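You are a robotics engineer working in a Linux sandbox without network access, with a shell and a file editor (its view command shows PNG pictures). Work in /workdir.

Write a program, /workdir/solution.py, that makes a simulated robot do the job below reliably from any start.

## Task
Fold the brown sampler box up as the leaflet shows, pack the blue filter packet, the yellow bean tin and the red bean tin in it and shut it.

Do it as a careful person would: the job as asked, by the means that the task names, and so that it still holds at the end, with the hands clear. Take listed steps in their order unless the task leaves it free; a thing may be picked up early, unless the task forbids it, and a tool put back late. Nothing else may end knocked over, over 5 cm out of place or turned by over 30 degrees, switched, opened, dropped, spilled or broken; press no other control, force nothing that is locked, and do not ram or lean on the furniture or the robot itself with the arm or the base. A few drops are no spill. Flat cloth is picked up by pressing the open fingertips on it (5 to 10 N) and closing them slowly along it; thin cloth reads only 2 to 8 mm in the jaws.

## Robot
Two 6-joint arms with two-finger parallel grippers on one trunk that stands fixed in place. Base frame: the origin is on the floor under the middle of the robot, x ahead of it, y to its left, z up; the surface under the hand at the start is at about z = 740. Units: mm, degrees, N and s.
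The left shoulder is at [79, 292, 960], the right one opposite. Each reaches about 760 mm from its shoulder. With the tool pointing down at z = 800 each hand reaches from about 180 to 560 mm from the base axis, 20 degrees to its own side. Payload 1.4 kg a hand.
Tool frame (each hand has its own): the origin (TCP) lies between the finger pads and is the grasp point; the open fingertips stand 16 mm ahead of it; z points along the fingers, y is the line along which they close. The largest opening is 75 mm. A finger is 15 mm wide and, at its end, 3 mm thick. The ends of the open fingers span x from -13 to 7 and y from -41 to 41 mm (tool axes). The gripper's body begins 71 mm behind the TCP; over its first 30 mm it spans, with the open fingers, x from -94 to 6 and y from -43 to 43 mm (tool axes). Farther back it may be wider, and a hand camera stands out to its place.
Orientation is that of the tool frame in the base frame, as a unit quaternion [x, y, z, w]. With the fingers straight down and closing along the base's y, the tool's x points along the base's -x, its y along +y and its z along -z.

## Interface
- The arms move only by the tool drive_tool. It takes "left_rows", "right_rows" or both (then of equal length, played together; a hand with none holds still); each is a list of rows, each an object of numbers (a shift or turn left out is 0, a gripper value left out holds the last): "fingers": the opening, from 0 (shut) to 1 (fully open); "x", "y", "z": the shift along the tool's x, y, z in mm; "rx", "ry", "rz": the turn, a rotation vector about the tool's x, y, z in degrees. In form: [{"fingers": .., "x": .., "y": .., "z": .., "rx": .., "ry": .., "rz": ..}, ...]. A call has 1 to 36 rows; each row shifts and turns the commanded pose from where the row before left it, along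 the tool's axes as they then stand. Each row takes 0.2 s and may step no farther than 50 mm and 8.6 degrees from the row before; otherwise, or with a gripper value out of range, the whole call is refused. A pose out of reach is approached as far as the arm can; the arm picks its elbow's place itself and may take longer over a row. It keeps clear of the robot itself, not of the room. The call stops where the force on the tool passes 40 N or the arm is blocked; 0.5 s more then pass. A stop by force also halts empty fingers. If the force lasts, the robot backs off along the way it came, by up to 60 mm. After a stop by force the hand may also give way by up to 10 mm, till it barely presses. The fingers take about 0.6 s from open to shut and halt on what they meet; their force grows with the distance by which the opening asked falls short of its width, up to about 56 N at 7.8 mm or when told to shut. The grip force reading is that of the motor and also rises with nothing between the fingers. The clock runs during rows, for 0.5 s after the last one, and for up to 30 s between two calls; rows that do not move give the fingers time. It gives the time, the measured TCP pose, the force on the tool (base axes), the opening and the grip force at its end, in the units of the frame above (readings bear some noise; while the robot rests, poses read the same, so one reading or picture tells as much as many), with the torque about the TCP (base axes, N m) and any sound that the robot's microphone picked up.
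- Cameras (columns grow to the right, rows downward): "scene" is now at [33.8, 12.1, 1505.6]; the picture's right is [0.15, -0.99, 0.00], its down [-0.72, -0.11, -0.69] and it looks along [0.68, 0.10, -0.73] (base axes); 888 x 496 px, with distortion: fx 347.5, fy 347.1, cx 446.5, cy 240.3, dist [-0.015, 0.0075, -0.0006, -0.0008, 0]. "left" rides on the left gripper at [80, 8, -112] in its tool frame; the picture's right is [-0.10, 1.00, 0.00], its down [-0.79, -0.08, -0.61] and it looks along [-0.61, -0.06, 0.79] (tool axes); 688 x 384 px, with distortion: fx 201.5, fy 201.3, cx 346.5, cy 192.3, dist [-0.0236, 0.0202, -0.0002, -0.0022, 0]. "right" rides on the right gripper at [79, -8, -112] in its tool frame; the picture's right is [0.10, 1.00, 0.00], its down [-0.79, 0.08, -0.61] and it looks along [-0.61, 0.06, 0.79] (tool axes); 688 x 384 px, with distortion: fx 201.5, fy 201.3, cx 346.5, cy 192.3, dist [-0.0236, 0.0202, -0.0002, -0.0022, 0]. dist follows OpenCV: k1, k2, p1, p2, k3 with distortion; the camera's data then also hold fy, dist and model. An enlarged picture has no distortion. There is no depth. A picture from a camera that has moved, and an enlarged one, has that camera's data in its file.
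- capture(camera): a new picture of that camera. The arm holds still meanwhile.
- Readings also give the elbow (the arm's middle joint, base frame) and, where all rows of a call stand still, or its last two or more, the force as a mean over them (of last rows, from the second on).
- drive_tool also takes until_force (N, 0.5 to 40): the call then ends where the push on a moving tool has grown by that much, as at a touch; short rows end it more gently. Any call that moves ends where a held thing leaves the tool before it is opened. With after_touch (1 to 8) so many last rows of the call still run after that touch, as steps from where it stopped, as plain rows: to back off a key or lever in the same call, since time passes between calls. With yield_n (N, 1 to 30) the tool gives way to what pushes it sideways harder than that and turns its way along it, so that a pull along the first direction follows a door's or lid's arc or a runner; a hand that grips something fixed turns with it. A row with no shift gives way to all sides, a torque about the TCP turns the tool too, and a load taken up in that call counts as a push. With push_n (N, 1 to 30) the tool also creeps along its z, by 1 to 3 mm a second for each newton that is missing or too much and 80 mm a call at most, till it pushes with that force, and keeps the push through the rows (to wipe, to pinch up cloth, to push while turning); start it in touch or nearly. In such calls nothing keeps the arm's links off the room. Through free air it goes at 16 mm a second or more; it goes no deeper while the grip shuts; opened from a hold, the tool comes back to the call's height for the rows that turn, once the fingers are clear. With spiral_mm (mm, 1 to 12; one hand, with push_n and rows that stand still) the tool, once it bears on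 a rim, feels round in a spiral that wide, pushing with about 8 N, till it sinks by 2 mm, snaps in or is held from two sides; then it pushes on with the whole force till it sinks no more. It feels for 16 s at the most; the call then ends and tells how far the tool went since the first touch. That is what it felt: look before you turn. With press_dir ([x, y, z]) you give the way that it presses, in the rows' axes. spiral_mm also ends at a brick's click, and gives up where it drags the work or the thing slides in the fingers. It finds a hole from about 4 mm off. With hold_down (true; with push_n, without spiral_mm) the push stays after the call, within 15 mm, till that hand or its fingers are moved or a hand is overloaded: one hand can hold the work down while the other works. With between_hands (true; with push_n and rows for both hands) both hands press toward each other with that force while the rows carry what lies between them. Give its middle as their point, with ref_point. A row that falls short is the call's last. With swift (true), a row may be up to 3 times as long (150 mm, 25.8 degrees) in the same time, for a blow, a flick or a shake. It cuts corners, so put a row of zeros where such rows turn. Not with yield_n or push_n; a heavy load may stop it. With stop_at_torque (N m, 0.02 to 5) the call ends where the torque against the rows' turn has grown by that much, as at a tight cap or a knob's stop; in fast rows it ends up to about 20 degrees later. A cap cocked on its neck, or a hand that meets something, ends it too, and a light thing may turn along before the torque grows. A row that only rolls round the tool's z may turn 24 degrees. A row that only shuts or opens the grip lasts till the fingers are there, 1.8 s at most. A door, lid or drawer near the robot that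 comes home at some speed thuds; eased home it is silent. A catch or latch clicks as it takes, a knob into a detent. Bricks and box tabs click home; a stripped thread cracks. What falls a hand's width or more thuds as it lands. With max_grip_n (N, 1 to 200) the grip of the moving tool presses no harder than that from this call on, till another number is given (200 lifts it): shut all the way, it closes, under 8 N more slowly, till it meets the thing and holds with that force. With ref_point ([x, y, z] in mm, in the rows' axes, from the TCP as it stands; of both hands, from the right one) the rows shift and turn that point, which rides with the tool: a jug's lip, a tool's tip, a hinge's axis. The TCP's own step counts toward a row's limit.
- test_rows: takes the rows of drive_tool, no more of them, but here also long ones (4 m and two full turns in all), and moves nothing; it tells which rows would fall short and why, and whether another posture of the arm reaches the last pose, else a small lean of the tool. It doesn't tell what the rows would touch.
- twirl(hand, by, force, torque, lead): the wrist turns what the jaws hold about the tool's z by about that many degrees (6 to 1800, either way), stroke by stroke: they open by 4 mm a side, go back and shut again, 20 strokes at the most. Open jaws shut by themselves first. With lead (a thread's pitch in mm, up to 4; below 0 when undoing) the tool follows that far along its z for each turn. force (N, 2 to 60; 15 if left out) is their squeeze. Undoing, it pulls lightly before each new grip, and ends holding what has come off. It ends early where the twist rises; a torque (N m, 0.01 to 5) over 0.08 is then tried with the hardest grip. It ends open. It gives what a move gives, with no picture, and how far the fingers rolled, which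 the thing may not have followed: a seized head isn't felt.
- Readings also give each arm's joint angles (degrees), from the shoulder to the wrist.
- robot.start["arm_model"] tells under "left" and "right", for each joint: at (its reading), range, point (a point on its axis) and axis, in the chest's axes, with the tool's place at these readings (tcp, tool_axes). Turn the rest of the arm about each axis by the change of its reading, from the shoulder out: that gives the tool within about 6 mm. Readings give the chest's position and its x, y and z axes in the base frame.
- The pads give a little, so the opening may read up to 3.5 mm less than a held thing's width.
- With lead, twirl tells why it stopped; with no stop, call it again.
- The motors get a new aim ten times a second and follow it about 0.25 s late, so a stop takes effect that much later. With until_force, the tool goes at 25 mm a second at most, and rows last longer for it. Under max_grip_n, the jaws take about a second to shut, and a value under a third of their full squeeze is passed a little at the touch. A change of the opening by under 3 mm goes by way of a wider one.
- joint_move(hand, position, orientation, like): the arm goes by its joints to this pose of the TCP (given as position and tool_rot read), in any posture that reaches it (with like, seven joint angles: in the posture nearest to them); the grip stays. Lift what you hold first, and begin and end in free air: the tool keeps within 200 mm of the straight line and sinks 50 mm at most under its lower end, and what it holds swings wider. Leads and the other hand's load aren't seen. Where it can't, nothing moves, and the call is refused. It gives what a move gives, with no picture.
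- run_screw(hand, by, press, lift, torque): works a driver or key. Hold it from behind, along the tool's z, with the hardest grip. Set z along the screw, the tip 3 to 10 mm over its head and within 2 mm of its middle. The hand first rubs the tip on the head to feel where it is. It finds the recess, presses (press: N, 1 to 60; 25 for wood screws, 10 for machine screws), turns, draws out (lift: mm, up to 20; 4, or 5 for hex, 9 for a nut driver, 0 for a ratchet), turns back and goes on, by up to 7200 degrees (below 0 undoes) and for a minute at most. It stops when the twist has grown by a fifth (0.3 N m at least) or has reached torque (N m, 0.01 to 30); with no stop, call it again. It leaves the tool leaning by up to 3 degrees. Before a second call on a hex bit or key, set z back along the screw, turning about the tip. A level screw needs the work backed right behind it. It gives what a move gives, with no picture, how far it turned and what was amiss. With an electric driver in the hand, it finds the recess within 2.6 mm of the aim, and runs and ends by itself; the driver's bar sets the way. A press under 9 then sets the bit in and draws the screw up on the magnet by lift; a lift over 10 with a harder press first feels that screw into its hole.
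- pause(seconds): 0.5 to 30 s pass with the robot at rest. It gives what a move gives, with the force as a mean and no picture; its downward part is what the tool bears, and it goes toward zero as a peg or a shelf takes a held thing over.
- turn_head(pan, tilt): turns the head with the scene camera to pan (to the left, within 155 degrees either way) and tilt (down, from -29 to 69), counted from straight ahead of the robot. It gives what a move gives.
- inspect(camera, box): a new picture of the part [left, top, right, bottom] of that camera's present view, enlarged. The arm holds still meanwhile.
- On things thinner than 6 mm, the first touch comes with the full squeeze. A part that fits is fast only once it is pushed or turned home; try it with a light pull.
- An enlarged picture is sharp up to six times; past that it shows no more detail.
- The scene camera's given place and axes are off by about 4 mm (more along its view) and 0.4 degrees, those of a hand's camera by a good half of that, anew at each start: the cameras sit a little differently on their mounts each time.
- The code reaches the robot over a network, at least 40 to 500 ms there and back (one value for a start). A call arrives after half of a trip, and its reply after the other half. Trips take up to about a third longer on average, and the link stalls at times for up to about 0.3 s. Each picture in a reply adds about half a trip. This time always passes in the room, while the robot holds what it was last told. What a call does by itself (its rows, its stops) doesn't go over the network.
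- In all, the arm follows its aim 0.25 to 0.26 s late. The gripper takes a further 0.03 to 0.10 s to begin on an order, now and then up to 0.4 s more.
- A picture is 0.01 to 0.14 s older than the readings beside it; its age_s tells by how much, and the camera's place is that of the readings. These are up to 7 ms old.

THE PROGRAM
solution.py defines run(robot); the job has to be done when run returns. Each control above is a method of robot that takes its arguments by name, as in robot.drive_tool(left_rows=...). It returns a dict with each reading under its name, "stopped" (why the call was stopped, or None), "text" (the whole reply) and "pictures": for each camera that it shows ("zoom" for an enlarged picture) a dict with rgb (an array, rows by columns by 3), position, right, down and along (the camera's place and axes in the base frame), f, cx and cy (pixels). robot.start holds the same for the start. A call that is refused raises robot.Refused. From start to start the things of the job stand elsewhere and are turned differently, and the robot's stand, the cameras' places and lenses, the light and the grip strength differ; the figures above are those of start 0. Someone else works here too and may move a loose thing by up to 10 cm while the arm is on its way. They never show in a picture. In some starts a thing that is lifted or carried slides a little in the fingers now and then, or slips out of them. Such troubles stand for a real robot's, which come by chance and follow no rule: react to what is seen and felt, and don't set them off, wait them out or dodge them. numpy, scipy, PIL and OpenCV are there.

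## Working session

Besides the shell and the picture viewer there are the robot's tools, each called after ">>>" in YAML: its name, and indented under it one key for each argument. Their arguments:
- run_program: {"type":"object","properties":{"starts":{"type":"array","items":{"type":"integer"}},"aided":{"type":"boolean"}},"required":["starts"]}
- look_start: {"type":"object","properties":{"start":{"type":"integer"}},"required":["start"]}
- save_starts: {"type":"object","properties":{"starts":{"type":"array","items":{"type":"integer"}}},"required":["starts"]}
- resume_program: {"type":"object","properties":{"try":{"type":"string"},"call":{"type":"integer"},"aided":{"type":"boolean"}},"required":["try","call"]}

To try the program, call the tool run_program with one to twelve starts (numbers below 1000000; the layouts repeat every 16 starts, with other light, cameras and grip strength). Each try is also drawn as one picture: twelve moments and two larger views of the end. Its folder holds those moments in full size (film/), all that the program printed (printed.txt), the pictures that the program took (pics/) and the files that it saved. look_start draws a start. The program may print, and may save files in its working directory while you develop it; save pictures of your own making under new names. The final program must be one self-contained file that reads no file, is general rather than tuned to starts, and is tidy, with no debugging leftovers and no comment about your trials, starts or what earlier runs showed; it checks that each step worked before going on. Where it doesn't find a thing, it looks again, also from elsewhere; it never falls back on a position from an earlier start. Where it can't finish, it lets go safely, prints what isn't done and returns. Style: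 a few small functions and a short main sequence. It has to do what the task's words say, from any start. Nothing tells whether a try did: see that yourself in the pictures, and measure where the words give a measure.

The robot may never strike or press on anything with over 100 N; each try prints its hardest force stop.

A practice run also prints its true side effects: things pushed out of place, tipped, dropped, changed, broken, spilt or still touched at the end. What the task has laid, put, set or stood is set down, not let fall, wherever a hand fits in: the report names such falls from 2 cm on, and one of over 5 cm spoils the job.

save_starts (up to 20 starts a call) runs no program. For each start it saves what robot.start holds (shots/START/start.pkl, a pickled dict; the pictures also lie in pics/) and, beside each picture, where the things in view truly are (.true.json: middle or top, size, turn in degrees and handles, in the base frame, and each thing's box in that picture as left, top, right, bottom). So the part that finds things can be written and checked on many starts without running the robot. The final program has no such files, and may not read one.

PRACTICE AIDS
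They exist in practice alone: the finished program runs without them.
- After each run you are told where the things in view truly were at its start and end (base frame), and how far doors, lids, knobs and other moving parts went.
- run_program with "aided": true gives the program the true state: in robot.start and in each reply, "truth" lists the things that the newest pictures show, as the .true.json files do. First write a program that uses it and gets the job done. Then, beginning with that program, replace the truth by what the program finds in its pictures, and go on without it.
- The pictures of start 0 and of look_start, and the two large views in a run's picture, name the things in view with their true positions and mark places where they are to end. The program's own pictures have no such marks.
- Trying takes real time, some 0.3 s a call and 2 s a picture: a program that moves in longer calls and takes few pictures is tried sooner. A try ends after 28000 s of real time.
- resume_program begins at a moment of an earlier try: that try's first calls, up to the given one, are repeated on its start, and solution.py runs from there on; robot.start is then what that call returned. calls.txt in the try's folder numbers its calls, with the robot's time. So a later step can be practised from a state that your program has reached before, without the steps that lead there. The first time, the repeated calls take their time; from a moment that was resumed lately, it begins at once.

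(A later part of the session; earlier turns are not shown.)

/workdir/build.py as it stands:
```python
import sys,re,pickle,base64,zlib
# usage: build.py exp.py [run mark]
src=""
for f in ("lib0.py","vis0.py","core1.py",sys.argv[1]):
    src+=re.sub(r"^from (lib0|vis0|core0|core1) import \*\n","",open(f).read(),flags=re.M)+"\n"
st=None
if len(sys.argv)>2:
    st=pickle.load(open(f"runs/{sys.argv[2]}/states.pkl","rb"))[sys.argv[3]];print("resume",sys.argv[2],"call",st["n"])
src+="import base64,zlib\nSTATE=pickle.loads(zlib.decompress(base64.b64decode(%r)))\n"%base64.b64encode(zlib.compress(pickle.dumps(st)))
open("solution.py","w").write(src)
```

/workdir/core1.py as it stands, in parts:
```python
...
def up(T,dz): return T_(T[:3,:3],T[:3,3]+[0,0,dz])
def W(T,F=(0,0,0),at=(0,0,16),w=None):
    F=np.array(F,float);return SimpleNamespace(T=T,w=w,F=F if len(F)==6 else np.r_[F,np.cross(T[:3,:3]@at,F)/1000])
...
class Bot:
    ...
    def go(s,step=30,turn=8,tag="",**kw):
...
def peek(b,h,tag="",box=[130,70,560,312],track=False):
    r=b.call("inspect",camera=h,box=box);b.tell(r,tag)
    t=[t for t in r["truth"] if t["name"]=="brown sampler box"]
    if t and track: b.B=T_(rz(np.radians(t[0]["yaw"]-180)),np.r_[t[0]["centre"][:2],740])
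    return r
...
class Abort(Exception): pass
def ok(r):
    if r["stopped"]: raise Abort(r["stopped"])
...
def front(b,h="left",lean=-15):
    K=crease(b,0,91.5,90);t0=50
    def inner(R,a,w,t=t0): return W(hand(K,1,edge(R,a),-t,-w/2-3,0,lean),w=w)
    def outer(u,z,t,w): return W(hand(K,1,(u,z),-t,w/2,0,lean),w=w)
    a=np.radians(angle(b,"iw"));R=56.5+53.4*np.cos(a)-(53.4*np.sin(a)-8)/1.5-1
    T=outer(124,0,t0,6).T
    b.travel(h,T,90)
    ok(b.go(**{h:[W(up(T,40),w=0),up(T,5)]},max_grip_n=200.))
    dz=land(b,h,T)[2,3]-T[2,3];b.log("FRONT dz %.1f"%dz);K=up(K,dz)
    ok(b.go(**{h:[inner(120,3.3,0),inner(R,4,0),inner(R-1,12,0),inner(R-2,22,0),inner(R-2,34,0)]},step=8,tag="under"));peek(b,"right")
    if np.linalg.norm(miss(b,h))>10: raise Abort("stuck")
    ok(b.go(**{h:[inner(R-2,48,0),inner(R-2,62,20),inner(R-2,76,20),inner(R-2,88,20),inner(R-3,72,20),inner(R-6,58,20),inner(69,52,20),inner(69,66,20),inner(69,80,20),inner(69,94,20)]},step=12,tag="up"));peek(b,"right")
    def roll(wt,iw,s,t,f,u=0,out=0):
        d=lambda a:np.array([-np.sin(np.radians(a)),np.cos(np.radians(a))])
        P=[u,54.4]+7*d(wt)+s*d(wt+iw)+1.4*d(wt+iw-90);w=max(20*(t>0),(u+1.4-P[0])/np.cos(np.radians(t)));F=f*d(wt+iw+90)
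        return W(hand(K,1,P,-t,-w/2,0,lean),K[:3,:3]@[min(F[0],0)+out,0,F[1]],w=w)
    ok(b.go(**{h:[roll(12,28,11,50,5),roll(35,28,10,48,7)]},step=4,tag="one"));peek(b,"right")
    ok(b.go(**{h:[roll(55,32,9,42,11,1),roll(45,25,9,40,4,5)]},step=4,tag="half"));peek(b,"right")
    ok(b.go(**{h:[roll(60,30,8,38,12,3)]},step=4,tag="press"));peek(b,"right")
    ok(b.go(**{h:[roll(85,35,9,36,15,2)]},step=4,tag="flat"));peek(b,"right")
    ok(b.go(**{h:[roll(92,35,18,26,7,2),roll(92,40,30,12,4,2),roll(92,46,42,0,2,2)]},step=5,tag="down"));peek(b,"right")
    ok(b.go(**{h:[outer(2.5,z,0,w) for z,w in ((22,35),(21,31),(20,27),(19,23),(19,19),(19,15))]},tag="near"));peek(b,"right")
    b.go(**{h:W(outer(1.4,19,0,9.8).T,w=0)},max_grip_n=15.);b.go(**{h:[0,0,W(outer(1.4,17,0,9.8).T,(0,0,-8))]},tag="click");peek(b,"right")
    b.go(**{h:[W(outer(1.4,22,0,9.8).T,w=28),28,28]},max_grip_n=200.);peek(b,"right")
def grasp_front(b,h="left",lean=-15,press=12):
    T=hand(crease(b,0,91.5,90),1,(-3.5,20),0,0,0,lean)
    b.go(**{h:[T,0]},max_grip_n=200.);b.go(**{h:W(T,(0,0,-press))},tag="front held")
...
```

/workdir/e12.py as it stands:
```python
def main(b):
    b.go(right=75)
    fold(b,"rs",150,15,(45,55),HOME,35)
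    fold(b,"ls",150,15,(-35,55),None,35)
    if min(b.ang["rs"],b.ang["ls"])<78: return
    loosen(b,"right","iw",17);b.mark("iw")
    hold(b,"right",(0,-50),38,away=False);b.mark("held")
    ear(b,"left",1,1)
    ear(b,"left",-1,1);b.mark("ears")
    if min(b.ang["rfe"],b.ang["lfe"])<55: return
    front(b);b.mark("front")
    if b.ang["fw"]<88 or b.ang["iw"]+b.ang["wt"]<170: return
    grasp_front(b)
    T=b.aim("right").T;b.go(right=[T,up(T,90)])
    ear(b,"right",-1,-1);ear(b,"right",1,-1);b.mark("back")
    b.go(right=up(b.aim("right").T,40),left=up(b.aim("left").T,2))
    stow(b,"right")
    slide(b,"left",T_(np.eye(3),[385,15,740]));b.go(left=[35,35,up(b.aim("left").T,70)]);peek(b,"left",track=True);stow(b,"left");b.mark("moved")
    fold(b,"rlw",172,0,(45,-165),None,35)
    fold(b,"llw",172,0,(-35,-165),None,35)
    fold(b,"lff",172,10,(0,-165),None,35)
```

>>> resume_program:
  try: "006_start6"
  call: 48
  aided: true

```text
start 6: the program ran to its end; ended at 408 s after 174 calls; force stops 0; side effects: sampler is still touched; sampler inner is still touched; picture: runs/049_start6/film.png
truly, at the start (base frame, mm): brown sampler box middle [429.0, -128.0, 741.0], turned 177.0 degrees; blue filter packet middle [647.0, -15.0, 749.0], turned -3.0 degrees; brown sampler box inside top [429.0, -130.0, 743.0], turned 177.0 degrees; yellow bean tin middle [262.0, 92.0, 750.0], turned 103.0 degrees; red bean tin middle [657.0, 79.0, 750.0], turned -140.0 degrees; brown sampler box right side middle [316.0, -122.0, 741.0], turned to 0.0 degrees (shut 90.0, open 0.0); brown sampler box right back ear middle [310.0, -239.0, 741.0], turned to 0.0 degrees (shut 90.0, open 0.0); brown sampler box back wall middle [423.0, -246.0, 741.0],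 turned to -0.0 degrees (shut 90.0, open 0.0); brown sampler box right front ear middle [323.0, -5.0, 741.0], turned to -0.0 degrees (shut 90.0, open 0.0); brown sampler box front wall middle [436.0, -10.0, 741.0], turned to -0.0 degrees (shut 90.0, open 0.0); brown sampler box left side middle [542.0, -135.0, 741.0], turned to 0.0 degrees (shut 90.0, open 0.0); brown sampler box left back ear middle [535.0, -252.0, 741.0], turned to 0.0 degrees (shut 90.0, open 0.0); brown sampler box right lid wing middle [313.0, -357.0, 741.0], turned to 0.0 degrees (shut 90.0, open 0.0); brown sampler box inner wall middle [439.0, 49.0, 741.0], turned to -0.0 degrees (shut 90.0, open 0.0); brown sampler box wall top middle [438.0, 20.0, 741.0], turned to -0.0 degrees (shut 90.0, open 0.0); brown sampler box lid middle [416.0, -359.0, 741.0], turned to 0.0 degrees (shut 90.0, open 0.0)
truly, at the end (base frame, mm): brown sampler box middle [380.0, -103.0, 741.0], turned 180.0 degrees; blue filter packet middle [647.0, -15.0, 749.0], turned -3.0 degrees; brown sampler box inside top [380.0, -105.0, 743.0], turned 180.0 degrees; yellow bean tin middle [262.0, 92.0, 750.0], turned 103.0 degrees; red bean tin middle [657.0, 79.0, 750.0], turned -140.0 degrees; brown sampler box inner wall middle [380.0, -26.0, 772.0], turned to 81.5 degrees (shut 90.0, open 0.0); brown sampler box front wall middle [380.0, -11.0, 768.0], turned to 88.4 degrees (shut 90.0, open 0.0); brown sampler box wall top middle [380.0, -13.0, 795.0], turned to 78.7 degrees (shut 90.0, open 0.0); brown sampler box right front ear middle [323.0, -14.0, 769.0], turned to 89.5 degrees (shut 90.0, open 0.0); brown sampler box back wall middle [380.0, -221.0, 741.0], turned to 0.2 degrees (shut 90.0, open 0.0); brown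 sampler box left front ear middle [438.0, -14.0, 768.0], turned to 89.5 degrees (shut 90.0, open 0.0); brown sampler box right side middle [293.0, -103.0, 768.0], turned to 88.7 degrees (shut 90.0, open 0.0); brown sampler box left side middle [467.0, -103.0, 768.0], turned to 89.6 degrees (shut 90.0, open 0.0); brown sampler box right back ear middle [286.0, -220.0, 768.0], turned to -13.0 degrees (shut 90.0, open 0.0); brown sampler box left back ear middle [475.0, -219.0, 768.0], turned to -15.2 degrees (shut 90.0, open 0.0); brown sampler box lid middle [380.0, -334.0, 742.0], turned to -0.2 degrees (shut 90.0, open 0.0)
truly, parts that move: brown sampler box right side turns from 90 (shut) to 0 (open) degrees: 0 at the start, 0 to 146.8 on the way, 88.7 at the end; brown sampler box right back ear turns from 90 (shut) to 0 (open) degrees: 0 at the start, -27.9 to 0.1 on the way, -13 at the end; brown sampler box back wall turns from 90 (shut) to 0 (open) degrees: -0 at the start, -0.3 to 0.4 on the way, 0.2 at the end; brown sampler box right front ear turns from 90 (shut) to 0 (open) degrees: -0 at the start, -27.9 to 148 on the way, 89.5 at the end; brown sampler box front wall turns from 90 (shut) to 0 (open) degrees: -0 at the start, -0.2 to 91.3 on the way, 88.4 at the end; brown sampler box left side turns from 90 (shut) to 0 (open) degrees: 0 at the start, 0 to 147.9 on the way, 89.6 at the end; brown sampler box left back ear turns from 90 (shut) to 0 (open) degrees: 0 at the start, -32.5 to 0.1 on the way, -15.2 at the end; brown sampler box right lid wing turns from 90 (shut) to 0 (open) degrees: 0 at the start, 0 to 0 on the way, 0 at the end
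```

```bash
cd /workdir; ./lg " flat " | grep -v -e raise -e " clamp " | sed 's/lbe=-[0-9.]* //; s/rbe=-[0-9.]* //; s/[lr]fe=[89][0-9.]* //g'
```

```text
212 flat l tip [-0.5 82.7 44.6] e [-0.5 -3.7  7.2] 2.6 F [-1  7 20] w 21.4 g 4.5 
213    SEE  fw=90.7 iw=36.0 ls=87.1 rs=87.4 wt=72.5 | [0. 0. 1.] 0 0
214 down l tip [ 0.9 73.5 15.9] e [ 0.9 -2.6  0.3] 0.8 F [-2  2  1] w 37.7 g 0.4 
215    SEE  fw=89.7 iw=45.8 ls=90.0 rs=90.0 wt=96.2 | [0. 0. 1.] 0 0
216 near l tip [ 0.1 82.1 14.5] e [ 0.1 -4.4  3.7] 1.3 F [-2  3  4] w 17.2 g 15.9 
217    SEE  fw=89.3 iw=89.1 ls=89.7 rs=88.9 wt=78.6 | [0. 0. 1.] 0 0
219 click l tip [ 1.6 81.9 16.3] e [ 1.6 -6.1  7.6] 1.3 F [-2  1 18] w 16.6 g 14.2 
220    SEE  fw=88.9 iw=90.2 ls=89.6 rs=88.7 wt=78.4 | [0. 0. 1.] 0 0
222    SEE  fw=88.4 iw=81.5 ls=89.6 rs=88.7 wt=78.7 | [0. 0. 1.] 0 0
222 MARK front t 408 real 715
```

```bash
cd /workdir; python3 - <<'EOF'
s=open("core1.py").read()
a=s.index('    ok(b.go(**{h:[roll(92,35,18,26,7,2)');e=s.index("def grasp_front")
s=s[:a]+'''    way=[roll(92,35,18,26,7,2)];K=up(K,-.3*dz);way+=[roll(92,40,30,12,4,2)];K=up(K,-.35*dz);way+=[roll(92,46,43,0,2,2)]
    ok(b.go(**{h:way},step=5,tag="down"));peek(b,"right")
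    ok(b.go(**{h:[outer(2.5,z,0,w) for z,w in ((19,35),(17,31),(15,27),(15,23))]},tag="near"));peek(b,"right")
    ok(b.go(**{h:[outer(2,z,0,w) for z,w in ((16,19),(17,15),(17,11))]},tag="shut"));peek(b,"right")
    b.go(**{h:[W(outer(1.4,17,0,9.8).T,w=0),0,0]},tag="click");peek(b,"right")
    b.go(**{h:[W(outer(1.4,14,0,9.8).T,(0,0,-6))]},max_grip_n=6.,tag="ease");peek(b,"right")
    b.go(**{h:[W(outer(1.4,20,0,9.8).T,w=28),28,28]},max_grip_n=200.);peek(b,"right")
'''+s[e:]
open("core1.py","w").write(s)
EOF
python3 build.py e12.py 006_start6 cal
```

```text
resume 006_start6 call 48
```

>>> resume_program:
  try: "006_start6"
  call: 48
  aided: true

```text
start 6: the program ran to its end; ended at 731 s after 354 calls; force stops 1, the hardest at 40 N; side effects: none; picture: runs/050_start6/film.png
truly, at the start (base frame, mm): brown sampler box middle [429.0, -128.0, 741.0], turned 177.0 degrees; blue filter packet middle [647.0, -15.0, 749.0], turned -3.0 degrees; brown sampler box inside top [429.0, -130.0, 743.0], turned 177.0 degrees; yellow bean tin middle [262.0, 92.0, 750.0], turned 103.0 degrees; red bean tin middle [657.0, 79.0, 750.0], turned -140.0 degrees; brown sampler box right side middle [316.0, -122.0, 741.0], turned to 0.0 degrees (shut 90.0, open 0.0); brown sampler box right back ear middle [310.0, -239.0, 741.0], turned to 0.0 degrees (shut 90.0, open 0.0); brown sampler box back wall middle [423.0, -246.0, 741.0], turned to -0.0 degrees (shut 90.0, open 0.0); brown sampler box right front ear middle [323.0, -5.0, 741.0], turned to -0.0 degrees (shut 90.0, open 0.0); brown sampler box front wall middle [436.0, -10.0, 741.0], turned to -0.0 degrees (shut 90.0, open 0.0); brown sampler box left side middle [542.0, -135.0, 741.0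], turned to 0.0 degrees (shut 90.0, open 0.0); brown sampler box left back ear middle [535.0, -252.0, 741.0], turned to 0.0 degrees (shut 90.0, open 0.0); brown sampler box right lid wing middle [313.0, -357.0, 741.0], turned to 0.0 degrees (shut 90.0, open 0.0); brown sampler box inner wall middle [439.0, 49.0, 741.0], turned to -0.0 degrees (shut 90.0, open 0.0); brown sampler box wall top middle [438.0, 20.0, 741.0], turned to -0.0 degrees (shut 90.0, open 0.0); brown sampler box lid middle [416.0, -359.0, 741.0], turned to 0.0 degrees (shut 90.0, open 0.0)
truly, at the end (base frame, mm): brown sampler box middle [435.0, 48.0, 742.0], turned 158.0 degrees; blue filter packet middle [647.0, -15.0, 749.0], turned -3.0 degrees; brown sampler box inside top [434.0, 46.0, 743.0], turned 158.0 degrees; yellow bean tin middle [262.0, 92.0, 750.0], turned 103.0 degrees; red bean tin middle [657.0, 79.0, 750.0], turned -140.0 degrees; brown sampler box lid flap middle [320.0, -243.0, 763.0], turned to 101.9 degrees (shut 90.0, open 0.0); brown sampler box right lid wing middle [271.0, -140.0, 762.0], turned to 85.0 degrees (shut 90.0, open 0.0); brown sampler box lid middle [350.0, -167.0, 741.0], turned to 0.1 degrees (shut 90.0, open 0.0); brown sampler box left lid wing middle [435.0, -204.0, 760.0], turned to 60.1 degrees (shut 90.0, open 0.0); brown sampler box back wall middle [392.0, -62.0, 742.0], turned to -0.1 degrees (shut 90.0, open 0.0); brown sampler box right back ear middle [349.0, -16.0, 767.0], turned to 84.2 degrees (shut 90.0, open 0.0); brown sampler box left back ear middle [455.0, -55.0, 767.0], turned to 88.9 degrees (shut 90.0, open 0.0); brown sampler box right side middle [355.0, 80.0, 768.0], turned to 91.2 degrees (shut 90.0, open 0.0); brown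 sampler box left side middle [515.0, 16.0, 768.0], turned to 91.3 degrees (shut 90.0, open 0.0); leaflet middle [653.0, -407.0, 873.0], turned -95.0 degrees; brown sampler box wall top middle [467.0, 130.0, 795.0], turned to 81.6 degrees (shut 90.0, open 0.0)
truly, parts that move: brown sampler box right side turns from 90 (shut) to 0 (open) degrees: 0 at the start, 0 to 148 on the way, 91.2 at the end; brown sampler box right back ear turns from 90 (shut) to 0 (open) degrees: 0 at the start, -33 to 142.5 on the way, 84.2 at the end; brown sampler box back wall turns from 90 (shut) to 0 (open) degrees: -0 at the start, -1.1 to 0.5 on the way, -0.1 at the end; brown sampler box right front ear turns from 90 (shut) to 0 (open) degrees: -0 at the start, -33 to 148.7 on the way, 89.6 at the end; brown sampler box front wall turns from 90 (shut) to 0 (open) degrees: -0 at the start, -0.2 to 91.1 on the way, 89.5 at the end; brown sampler box left side turns from 90 (shut) to 0 (open) degrees: 0 at the start, 0 to 150.5 on the way, 91.3 at the end; brown sampler box left back ear turns from 90 (shut) to 0 (open) degrees: 0 at the start, -43.5 to 158 on the way, 88.9 at the end; brown sampler box right lid wing turns from 90 (shut) to 0 (open) degrees: 0 at the start, 0 to 163.7 on the way, 85 at the end
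```

```bash
cd /workdir; ./lg " flat " | grep -v -e raise -e " clamp " | sed 's/lbe=-[0-9.]* //; s/rbe=-[0-9.]* //; s/[lr]fe=[89][0-9.]* //g'
```

```text
211 flat l tip [-1.5 84.3 38.5] e [-1.5 -2.2  0.4] 1.3 F [ 2 -2  9] w 21.1 g 3.9 
212    SEE  fw=90.5 iw=35.3 ls=90.3 rs=90.4 wt=96.9 | [0. 0. 1.] 0 0
213 down l tip [-0.3 74.2 21.1] e [-0.3 -1.6  0.6] 0.5 F [-3  4  3] w 38.2 g 1.3 
214    SEE  fw=89.0 iw=40.6 ls=90.1 rs=90.0 wt=96.5 | [0. 0. 1.] 0 0
215    LEFT stopped in row 4 (left hand): the held thing left the tool; 
216 near l tip [ 0.2 81.8 13.7] e [ 0.2 -0.7  1.3] 0.4 F [-3  4  4] w 23.4 g 3.0 
217    SEE  fw=88.9 iw=62.9 ls=90.1 rs=90.0 wt=96.9 | [0. 1. 1.] 0 0
218 shut l tip [ 0.4 84.  14.7] e [ 0.4 -4.   0.3] 1.1 F [ 2 -2  2] w 15.1 g 34.3 
219    SEE  fw=89.6 iw=98.6 ls=90.0 rs=89.2 wt=73.0 | [0. 1. 1.] 0 0
220 click l tip [-0.3 86.8 14.6] e [-0.3 -1.2  0.2] 0.6 F [ 2 -2  2] w 8.5 g 51.6 
221    SEE  fw=90.0 iw=111.9 ls=90.0 rs=89.2 wt=68.1 | [0. 1. 1.] 0 0
222    TEXT ['heard: click, click']
222 ease l tip [ 0.4 87.8 10.9] e [ 0.4 -0.2 -0.5] 0.4 F [-2  2  7] w 9.5 g 4.7 
223    SEE  fw=89.6 iw=99.3 ls=90.0 rs=89.1 wt=81.1 | [0. 1. 1.] 0 0
225    SEE  fw=89.5 iw=98.2 ls=90.0 rs=89.1 wt=80.9 | [0. 1. 1.] 0 0
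225 MARK front t 412 real 690
227 front held l tip [ 1.  86.  19.2] e [ 1.  -2.  -0.8] 0.7 F [ 4 -3 13] w 8.7 g 52.0 
228 EAR right rbe 23
230 astride r tip [ -91.9 -138.1   26.7] e [ 1.6 -0.4  1.7] 0.3 F [-1  1  1] w 37.8 g 0.0 
231 turn r tip [-62.2 -41.5  24.4] e [-0.1  0.8 -0.6] 1.0 F [4 0 1] w 16.4 g 3.0 
232    SEE  bw=-0.7 fw=90.1 iw=98.8 ls=90.0 rbe=142.5 rs=88.8 wt=81.7 | [-4.  3.  2.] -2 0
234    TEXT ['right hand out of reach, approached as far as the arm can: row 2 (row 2: the arm would meet the other arm; short by 13.0 mm and 1.0 degrees)']
234    LEFT stopped in row 3 (right hand): the held thing left the tool;
236 grip r tip [-42.  -84.   34.9] e [-0.4  1.8 -1.1] 0.6 F [2 2 0] w 2.3 g 51.6 
237 drag r tip [-37.9 -83.2  23.5] e [3.7 2.7 5.5] 1.2 F [-2  0 14] w 2.8 g 10.1 
238    SEE  fw=89.8 iw=98.8 ls=89.9 rbe=89.9 rs=91.5 wt=81.7 | [-4.  3.  1.] -2 0
240    SEE  fw=89.9 iw=98.8 ls=89.9 rbe=85.0 rs=91.4 wt=81.7 | [-4.  3.  2.] -2 0
240 EAR right lbe 33
243 astride r tip [  92.5 -136.8   26.8] e [-1.   0.9  1.8] 0.3 F [0 0 0] w 37.6 g 0.0 
244 turn r tip [ 59.7 -35.3  32.9] e [7.  0.9 0.9] 1.8 F [-5 -2  2] w 16.9 g 0.0 
245    SEE  fw=90.0 iw=98.8 lbe=158.0 ls=89.9 rbe=85.0 rs=91.4 wt=81.7 | [0. 0. 2.] 0 0
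248 grip r tip [ 41.  -86.7  35.1] e [-0.6 -0.8 -0.9] 0.4 F [4 1 0] w 2.6 g 11.5 
249 drag r tip [ 40.7 -86.3  29. ] e [-0.9 -0.4 11. ] 0.1 F [ 0  0 14] w 2.8 g 10.4 
250    SEE  fw=90.0 iw=98.7 lbe=89.0 ls=91.5 rbe=85.0 rs=91.4 wt=81.7 | [1. 1. 1.] 1 0
252    SEE  fw=90.0 iw=98.7 lbe=89.0 ls=91.4 rbe=85.0 rs=91.4 wt=81.8 | [1. 1. 1.] 1 0
252 MARK back t 480 real 847
255 slide l tip [ 12.3 199.6  19.6] e [-1.8  1.3 -2.4] 0.8 F [ 3 -4 -2] w 8.6 g 52.1 
257    SEE  fw=89.5 iw=97.6 lbe=89.0 ls=91.4 rbe=85.0 rs=91.4 wt=81.5 | [ 2. -1.  2.] 1 0
259 MARK moved t 491 real 867
259 TRY pinch rlw
269    SEE  iw=97.6 lbe=89.0 ls=91.4 rbe=84.9 rlw=10.7 rs=91.4 | [-3.  -0.9  2. ] 0 0
269 TRY pinch rlw
279    SEE  iw=97.6 lbe=89.0 ls=91.4 rbe=84.9 rlw=30.5 rs=91.4 | [1. 2. 2.] 2 0
283 grip r tip [-101.9 -265.6    9.2] e [ 1.5 -0.6  2.1] 0.5 F [-6  2 14] w 16.9 g 23.7 
287    SEE  lbe=89.0 llw=1.4 ls=91.4 rbe=84.8 rlw=88.1 rs=91.4 | [5.  0.7 2. ] -0 0
287 HOLD left 25
289    TEXT ['left hand out of reach, approached as far as the arm can: row 4 (row 4: the arm would meet the other arm; short by 26.0 mm and 0.0 degrees)']
289 ! l tip [  35.8 -122.6   85. ] e [0. 0. 0.] 0.0 F [-4  4  0] w 0.0 g 40.1 
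294 hold l tip [  42.9 -167.6    3. ] e [-2.1  3.1 -0.1] 1.0 F [-1  5 26] w 0.0 g 39.7 
296 over r tip [ -39.6 -265.4    7.6] e [-0.8 -0.4  0.7] 0.2 F [-2  0  7] w 28.3 g 0.3 
297    SEE  iw=97.6 lbe=89.0 llw=1.4 ls=91.4 rbe=84.8 rlw=163.7 rs=91.3 | [-0.1 -1.   2. ] -0 0
299    SEE  iw=97.6 lbe=89.0 llw=1.4 ls=91.4 rbe=84.8 rlw=85.6 rs=91.3 | [-0.1 -1.   2. ] -0 0
301 MARK rlw t 564 real 1033
301 TRY pinch llw
313    SEE  lbe=89.0 llw=18.6 ls=91.4 rbe=84.7 rlw=85.5 rs=91.3 | [ 1.  -0.1  2. ] -0 0
313 TRY pinch llw
325    SEE  lbe=89.0 llw=34.8 ls=91.4 rbe=84.6 rlw=85.2 rs=91.3 | [-4.7  5.3  2. ] -3 0
329 grip r tip [  90.7 -268.1   17.5] e [-10.4  -0.1  10.5] 2.3 F [-1 -1 10] w 4.4 g 11.7 
333    SEE  lbe=89.0 llw=87.0 ls=91.4 rbe=84.5 rlw=85.2 rs=91.3 | [-2.  1.  4.] 0 2
333 HOLD left 57
339 hold l tip [ -35.6 -170.9    6.2] e [-0.6 -0.2 -0.3] 0.6 F [ 0  0 24] w 0.0 g 40.5 
341    TEXT ['right hand out of reach, approached as far as the arm can: row 4 (row 4: the arm would meet the other arm; short by 4.0 mm and 0.0 degrees)']
341 over! r tip [  58.  -268.    29.9] e [0. 0. 0.] 0.0 F [7 0 2] w 28.6 g 2.0 
342    SEE  iw=97.6 lbe=88.9 llw=105.7 ls=91.3 rbe=84.5 rlw=85.2 rs=91.3 | [ 1. -1.  2.] -1 0
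343    TEXT ['right hand out of reach, approached as far as the arm can: row 1 (row 1: the arm would meet the other arm; short by 16.0 mm and 1.0 degrees)']
343 ! r tip [  57.5 -267.8   29.7] e [0. 0. 0.] 0.0 F [5 0 3] w 28.6 g 1.6 
344    SEE  iw=97.6 lbe=88.9 llw=105.9 ls=91.3 rbe=84.5 rlw=85.2 rs=91.3 | [ 1. -1.  2.] -1 0
345    TEXT ['left hand out of reach, approached as far as the arm can: row 1 (row 1: the arm would meet the other arm; short by 14.0 mm and 3.0 degrees)']
345 ! l tip [ -34.2 -170.2    5.2] e [0. 0. 0.] 0.0 F [-1  1 23] w 0.0 g 40.2 
346    TEXT ['left hand out of reach, approached as far as the arm can: row 1 (row 1: the arm would meet the other arm; short by 36.0 mm and 1.0 degrees)']
346 ! l tip [ -34.2 -170.7    5.7] e [0. 0. 0.] 0.0 F [-1 -1 23] w 0.0 g 40.3 
347 MARK llw t 635 real 1165
347 TRY pinch lff
358    SEE  lbe=88.9 llw=60.2 ls=91.3 rbe=84.9 rlw=85.1 rs=91.3 | [48.6 24.9  1. ] -21 0
358 TRY pinch lff
368    SEE  iw=97.5 lbe=88.9 lff=12.8 llw=60.2 ls=91.3 rbe=84.7 rlw=85.1 rs=91.3 | [ 0.  -5.4  2. ] 0 0
368 TRY pinch lff
378    SEE  iw=97.5 lbe=88.9 lff=32.0 llw=60.1 ls=91.3 rbe=84.3 rlw=85.0 rs=91.3 | [-0.2  3.2  1. ] 1 0
382 grip r tip [ -18.7 -336.3   12.1] e [1.3 0.5 5. ] 0.4 F [ 4 -4 11] w 13.2 g 20.8 
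386    SEE  iw=97.5 lbe=88.9 lff=88.3 llw=60.1 ls=91.3 rbe=84.2 rlw=85.0 rs=91.2 | [-0.3  6.3  2. ] -1 0
386 HOLD left 48
394 hold l tip [  -1.4 -172.1    4.4] e [-1.4 -1.4  0.9] 0.9 F [-1  1 25] w 0.0 g 40.6 
396 over r tip [ -17.9 -271.9    5.5] e [ 2.1  2.  -1.4] 0.7 F [-1 -1  4] w 28.0 g 0.1 
397    SEE  iw=97.5 lbe=88.9 lff=169.3 llw=60.1 ls=91.3 rbe=84.2 rlw=85.0 rs=91.2 wt=81.6 | [0. 0. 2.] 0 0
400    SEE  iw=97.5 lbe=88.9 lff=101.9 llw=60.1 ls=91.3 rbe=84.2 rlw=85.0 rs=91.2 wt=81.6 | [0. 0. 2.] 0 0
402 MARK lff t 731 real 1329
```

```bash
cd /workdir; ls; cat lib0.py; cat vis0.py
```

```text
build.py
core0.py
core1.py
e1.py
e10.py
e11.py
e12.py
e13.py
e14.py
e2.py
e3.py
e4.py
e5.py
e6.py
e7.py
e8.py
e9.py
lg
lib0.py
pics
runs
shots
solution.py
start0
tmp
vis0.py
import numpy as np, cv2, json, pickle
from scipy.spatial.transform import Rotation as Rot, Slerp
np.set_printoptions(precision=1, suppress=True, linewidth=200)
def pose_of(r, h):
    return np.array(r[h+"_position"], float), Rot.from_quat(r[h+"_tool_rot"])
def rows_between(a, b, n=None, step=30, turn=8):
    (p0,R0),(p1,R1)=a,b
    ang=np.degrees((R0.inv()*R1).magnitude())
    if n is None: n=int(max(1,np.ceil(np.linalg.norm(p1-p0)/step),np.ceil(ang/turn)))
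    rv=(R0.inv()*R1).as_rotvec()/n
    rows=[];R=R0
    for i in range(n):
        d=R.inv().apply((p1-p0)/n); w=np.degrees(rv)
        rows.append(dict(x=d[0],y=d[1],z=d[2],rx=w[0],ry=w[1],rz=w[2])); R=R*Rot.from_rotvec(rv)
    return [{k:float(v) for k,v in r.items()} for r in rows]
def frame(z,x):
    z=np.array(z,float);z/=np.linalg.norm(z);x=np.array(x,float);x-=z*(x@z);x/=np.linalg.norm(x)
    return Rot.from_matrix(np.column_stack([x,np.cross(z,x),z]))
def proj(pic,P):
    d=np.asarray(P)-pic['position'];z=d@pic['along']
    return np.stack([d@pic['right']/z*pic['f']+pic['cx'],d@pic['down']/z*pic['f']+pic['cy']],-1)

SIDE={"left":1,"right":-1}
R0=np.array([[0,0,1],[0,1,0],[-1,0,0.]])
LO=np.array([-148,-88,2,-88,2,-118.]);HI=np.array([173,118,175,88,178,118.])
def rx(a): c,s=np.cos(a),np.sin(a); return np.array([[1,0,0],[0,c,-s],[0,s,c]])
def ry(a): c,s=np.cos(a),np.sin(a); return np.array([[c,0,s],[0,1,0],[-s,0,c]])
def rz(a): c,s=np.cos(a),np.sin(a); return np.array([[c,-s,0],[s,c,0],[0,0,1]])
def fk(h,q,full=False):
    s=SIDE[h];q=np.radians(q)
    A=rz(-s*q[0]);p0=np.array([60,300*s,960.]);p1=p0+A@[20,0,0]
    A1=A@ry(q[1]);p2=p1+A1@[0,0,264]
    A2=A1@ry(q[2]-np.pi/2);p3=p2+A2@[245,0,60]
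    A3=A2@ry(q[3]);p4=p3+A3@[74,0,0]
    A4=A3@rz(s*(q[4]-np.pi/2));A5=A4@rx(-s*q[5])
    p=p4+A5@[166.3,0,-44]
    if full: return [p0,p1,p2,p3,p4,p],[A,A1,A2,A3,A4,A5]
    return p,A5@R0
def ik(h,p,R):
    s=SIDE[h];W=p+R@[-44,0,-166.3]-[60,300*s,960]
    phi=np.arctan2(W[1],W[0]);L=rz(-phi)@R@R0.T
    a=np.arcsin(np.clip(L[1,0],-1,1));th=np.arctan2(-L[2,0],L[0,0])
    B=(ry(th)@rz(a)).T@L;b=np.arctan2(B[2,1],B[1,1])
    r=np.hypot(W[0],W[1])-20-74*np.cos(th);z=W[2]+74*np.sin(th)
    d=np.hypot(r,z);l2=np.hypot(245,60)
    c=(d*d-264**2-l2**2)/(2*264*l2)
    if abs(c)>1: return None
    e=np.arccos(c);q1=np.arctan2(r,z)-np.arctan2(l2*np.sin(e),264+l2*np.cos(e));q2=e+np.arctan2(60,245)
    q=np.degrees([-s*phi,q1,q2,th-q1-q2+np.pi/2,s*a+np.pi/2,-s*b]);q[3]=(q[3]+180)%360-180
    return q
def margin(h,p,R):
    q=ik(h,p,R)
    if q is None: return -99
    return min((q-LO).min(),(HI-q).min(),q[2]-25)
def joints(r,h): return np.delete(r[h+"_joint angles"],2)
from lib0 import *
from scipy.optimize import least_squares
from scipy.ndimage import map_coordinates, gaussian_filter
HALF=[(0,201.4),(30,201.4),(31.5,204.2),(63,204.2),(64.7,201.4),(81,201.4),(83.5,144.5),(87.6,144.5),(89.8,147.3),(128,147.3),(137.7,127.5),(137.7,88.2),(139.4,88.2),(139.4,-88.2),(137.7,-88.2),(137.7,-127.5),(128,-147.3),(89.8,-147.3),(86.5,-144.6),(82.7,-144.6),(82.7,-150.6),(91,-152.3),(99.7,-158),(108.7,-168),(117.7,-182),(126.7,-199.6),(126.7,-292),(82.7,-309.3),(82.7,-316.5),(77,-316.5),(65.5,-360.6),(0,-360.6)]
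OUT=np.array(HALF+[(-x,y) for x,y in HALF[-2:0:-1]],float)
def outline_samples(step=5):
    P=[];N=[]
    for a,b in zip(OUT,np.roll(OUT,-1,0)):
        L=np.linalg.norm(b-a)
        if L<9: continue
        t=(b-a)/L
        for s in np.linspace(3,L-3,max(2,int(L/step))): P.append(a+t*s);N.append([-t[1],t[0]])
    return np.c_[P,np.full(len(P),2.8)],np.c_[N,np.zeros(len(N))]
def project(pic,Pc):
    x=Pc[...,0]/Pc[...,2];y=Pc[...,1]/Pc[...,2]
    if "dist" in pic:
        k1,k2,p1,p2,k3=pic["dist"];r2=np.minimum(x*x+y*y,9);g=1+k1*r2+k2*r2*r2+k3*r2**3
        x,y=x*g+2*p1*x*y+p2*(r2+2*x*x),y*g+p1*(r2+2*y*y)+2*p2*x*y
    return np.stack([x*pic["f"]+pic["cx"],y*pic.get("fy",pic["f"])+pic["cy"]],-1)
def T_(R,p):
    T=np.eye(4);T[:3,:3]=R;T[:3,3]=p;return T
def cam_T(pic):
    R=np.column_stack([pic["right"],pic["down"],pic["along"]]);u,_,v=np.linalg.svd(R);return T_(u@v,pic["position"])
def ap(T,P): return np.asarray(P)@T[:3,:3].T+T[:3,3]
inv=np.linalg.inv
def twist(v): return T_(Rot.from_rotvec(np.radians(v[3:])).as_matrix(),v[:3])
PIV={"back wall":(0,-91.5),"front wall":(0,91.5),"inner wall":(0,151.5),"left back ear":(113.7,-88.2),"left front ear":(113.7,88.2),"left side":(86.5,0),"lid":(0,-144.5),"right back ear":(-113.7,-88.2),"right front ear":(-113.7,88.2),"right lid wing":(-82,-231.4),"left lid wing":(82,-231.4),"right side":(-86.5,0),"wall top":(0,144.5),"lid flap":(0,-316.5)}
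def true_box(truth):
    A=[];B=[]
    for t in truth:
        n=t["name"][18:]
        if t["name"]=="brown sampler box": A.append((0,0));B.append(t["centre"][:2])
        elif n in PIV: A.append(PIV[n]);B.append(t["pivot"][:2])
    A=np.array(A,float);B=np.array(B,float);a=A-A.mean(0);b=B-B.mean(0)
    psi=np.arctan2((a[:,0]*b[:,1]-a[:,1]*b[:,0]).sum(),(a*b).sum());R=rz(psi)
    return T_(R,np.r_[B.mean(0)-R[:2,:2]@A.mean(0),740])
def fit_outline(pic,C,draw=None):
    """C: box->camera"""
    rgb=pic["rgb"].astype(float);H,W=rgb.shape[:2]
    P,N=outline_samples()
    lg=np.log(gaussian_filter(rgb,(.6,.6,0))+8)
    def samp(uv,im=lg): return np.stack([map_coordinates(im[...,c],[uv[...,1],uv[...,0]],order=1,mode='nearest') for c in range(3)],-1)
    for reach in (22,14,8,4,3):
        Pc=ap(C,P);uv=project(pic,Pc);n=project(pic,ap(C,P+N))-uv;tt=project(pic,ap(C,P+N[:,[1,0,2]]*[1,-1,0]))-uv
        nn=tt[:,::-1]*[1,-1];nn/=np.linalg.norm(nn,axis=1)[:,None];nn*=np.sign((nn*n).sum(1))[:,None]
        ok=(Pc[:,2]>30)&(uv>5).all(1)&(uv[:,0]<W-5)&(uv[:,1]<H-5)&(np.abs(Pc[:,0])<2*Pc[:,2])
        s=np.arange(-reach-3,reach+3.1,.5)
        v=samp(uv[:,None]+s[None,:,None]*nn[:,None],gaussian_filter(rgb,(.5,.5,0)))
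        l=np.log(v+8);red=l[...,0]-l[...,2];gr=l[...,0]-l[...,1]
        g=v[...,1]+v[...,2]
        k=3
        step=(g[:,:-2*k]-g[:,2*k:])/(g[:,:-2*k]+g[:,2*k:]+10)
        i=np.arange(len(s))[k:-k];inn=np.clip(i-5,0,len(s)-1);out=np.clip(i+5,0,len(s)-1)
        good=(red[:,inn]>0.25)&(gr[:,out]>gr[:,inn]+0.04)
        sc=np.where(good,step,0)
        j=sc.argmax(1);best=sc.max(1);ok&=(best>0.08)
        # half-level crossing
        d=np.zeros(len(P))
        for m in np.where(ok)[0]:
            a=j[m]+k;lo=max(a-4,0);hi=min(a+4,len(s)-1);w=np.maximum(g[m,lo:hi]-g[m,lo+1:hi+1],0)**2
            d[m]=(w*(s[lo:hi]+.25)).sum()/max(w.sum(),1e-9)
        tgt=uv+d[:,None]*nn
        def res(x): return ((project(pic,ap(C@twist(x),P[ok]))-tgt[ok])*nn[ok]).sum(1)
        r=least_squares(res,np.zeros(6),loss='cauchy',f_scale=max(.5,reach/8));C=C@twist(r.x)
    e=np.abs(res(np.zeros(6)));
    if draw:
        im=cv2.resize(pic["rgb"][...,::-1],None,fx=2,fy=2)
        for p,o in zip(project(pic,ap(C,P)),ok):
            if np.isfinite(p).all() and np.abs(p).max()<5000: cv2.circle(im,tuple(((p+.25)*2).round().astype(int)),1,(0,255,0) if o else (0,0,255),-1)
        cv2.imwrite(draw,im)
    J=r.jac;cov=inv(J.T@J+1e-9*np.eye(6))*.25
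    return C,int((e<1).sum()),np.median(e),cov
```

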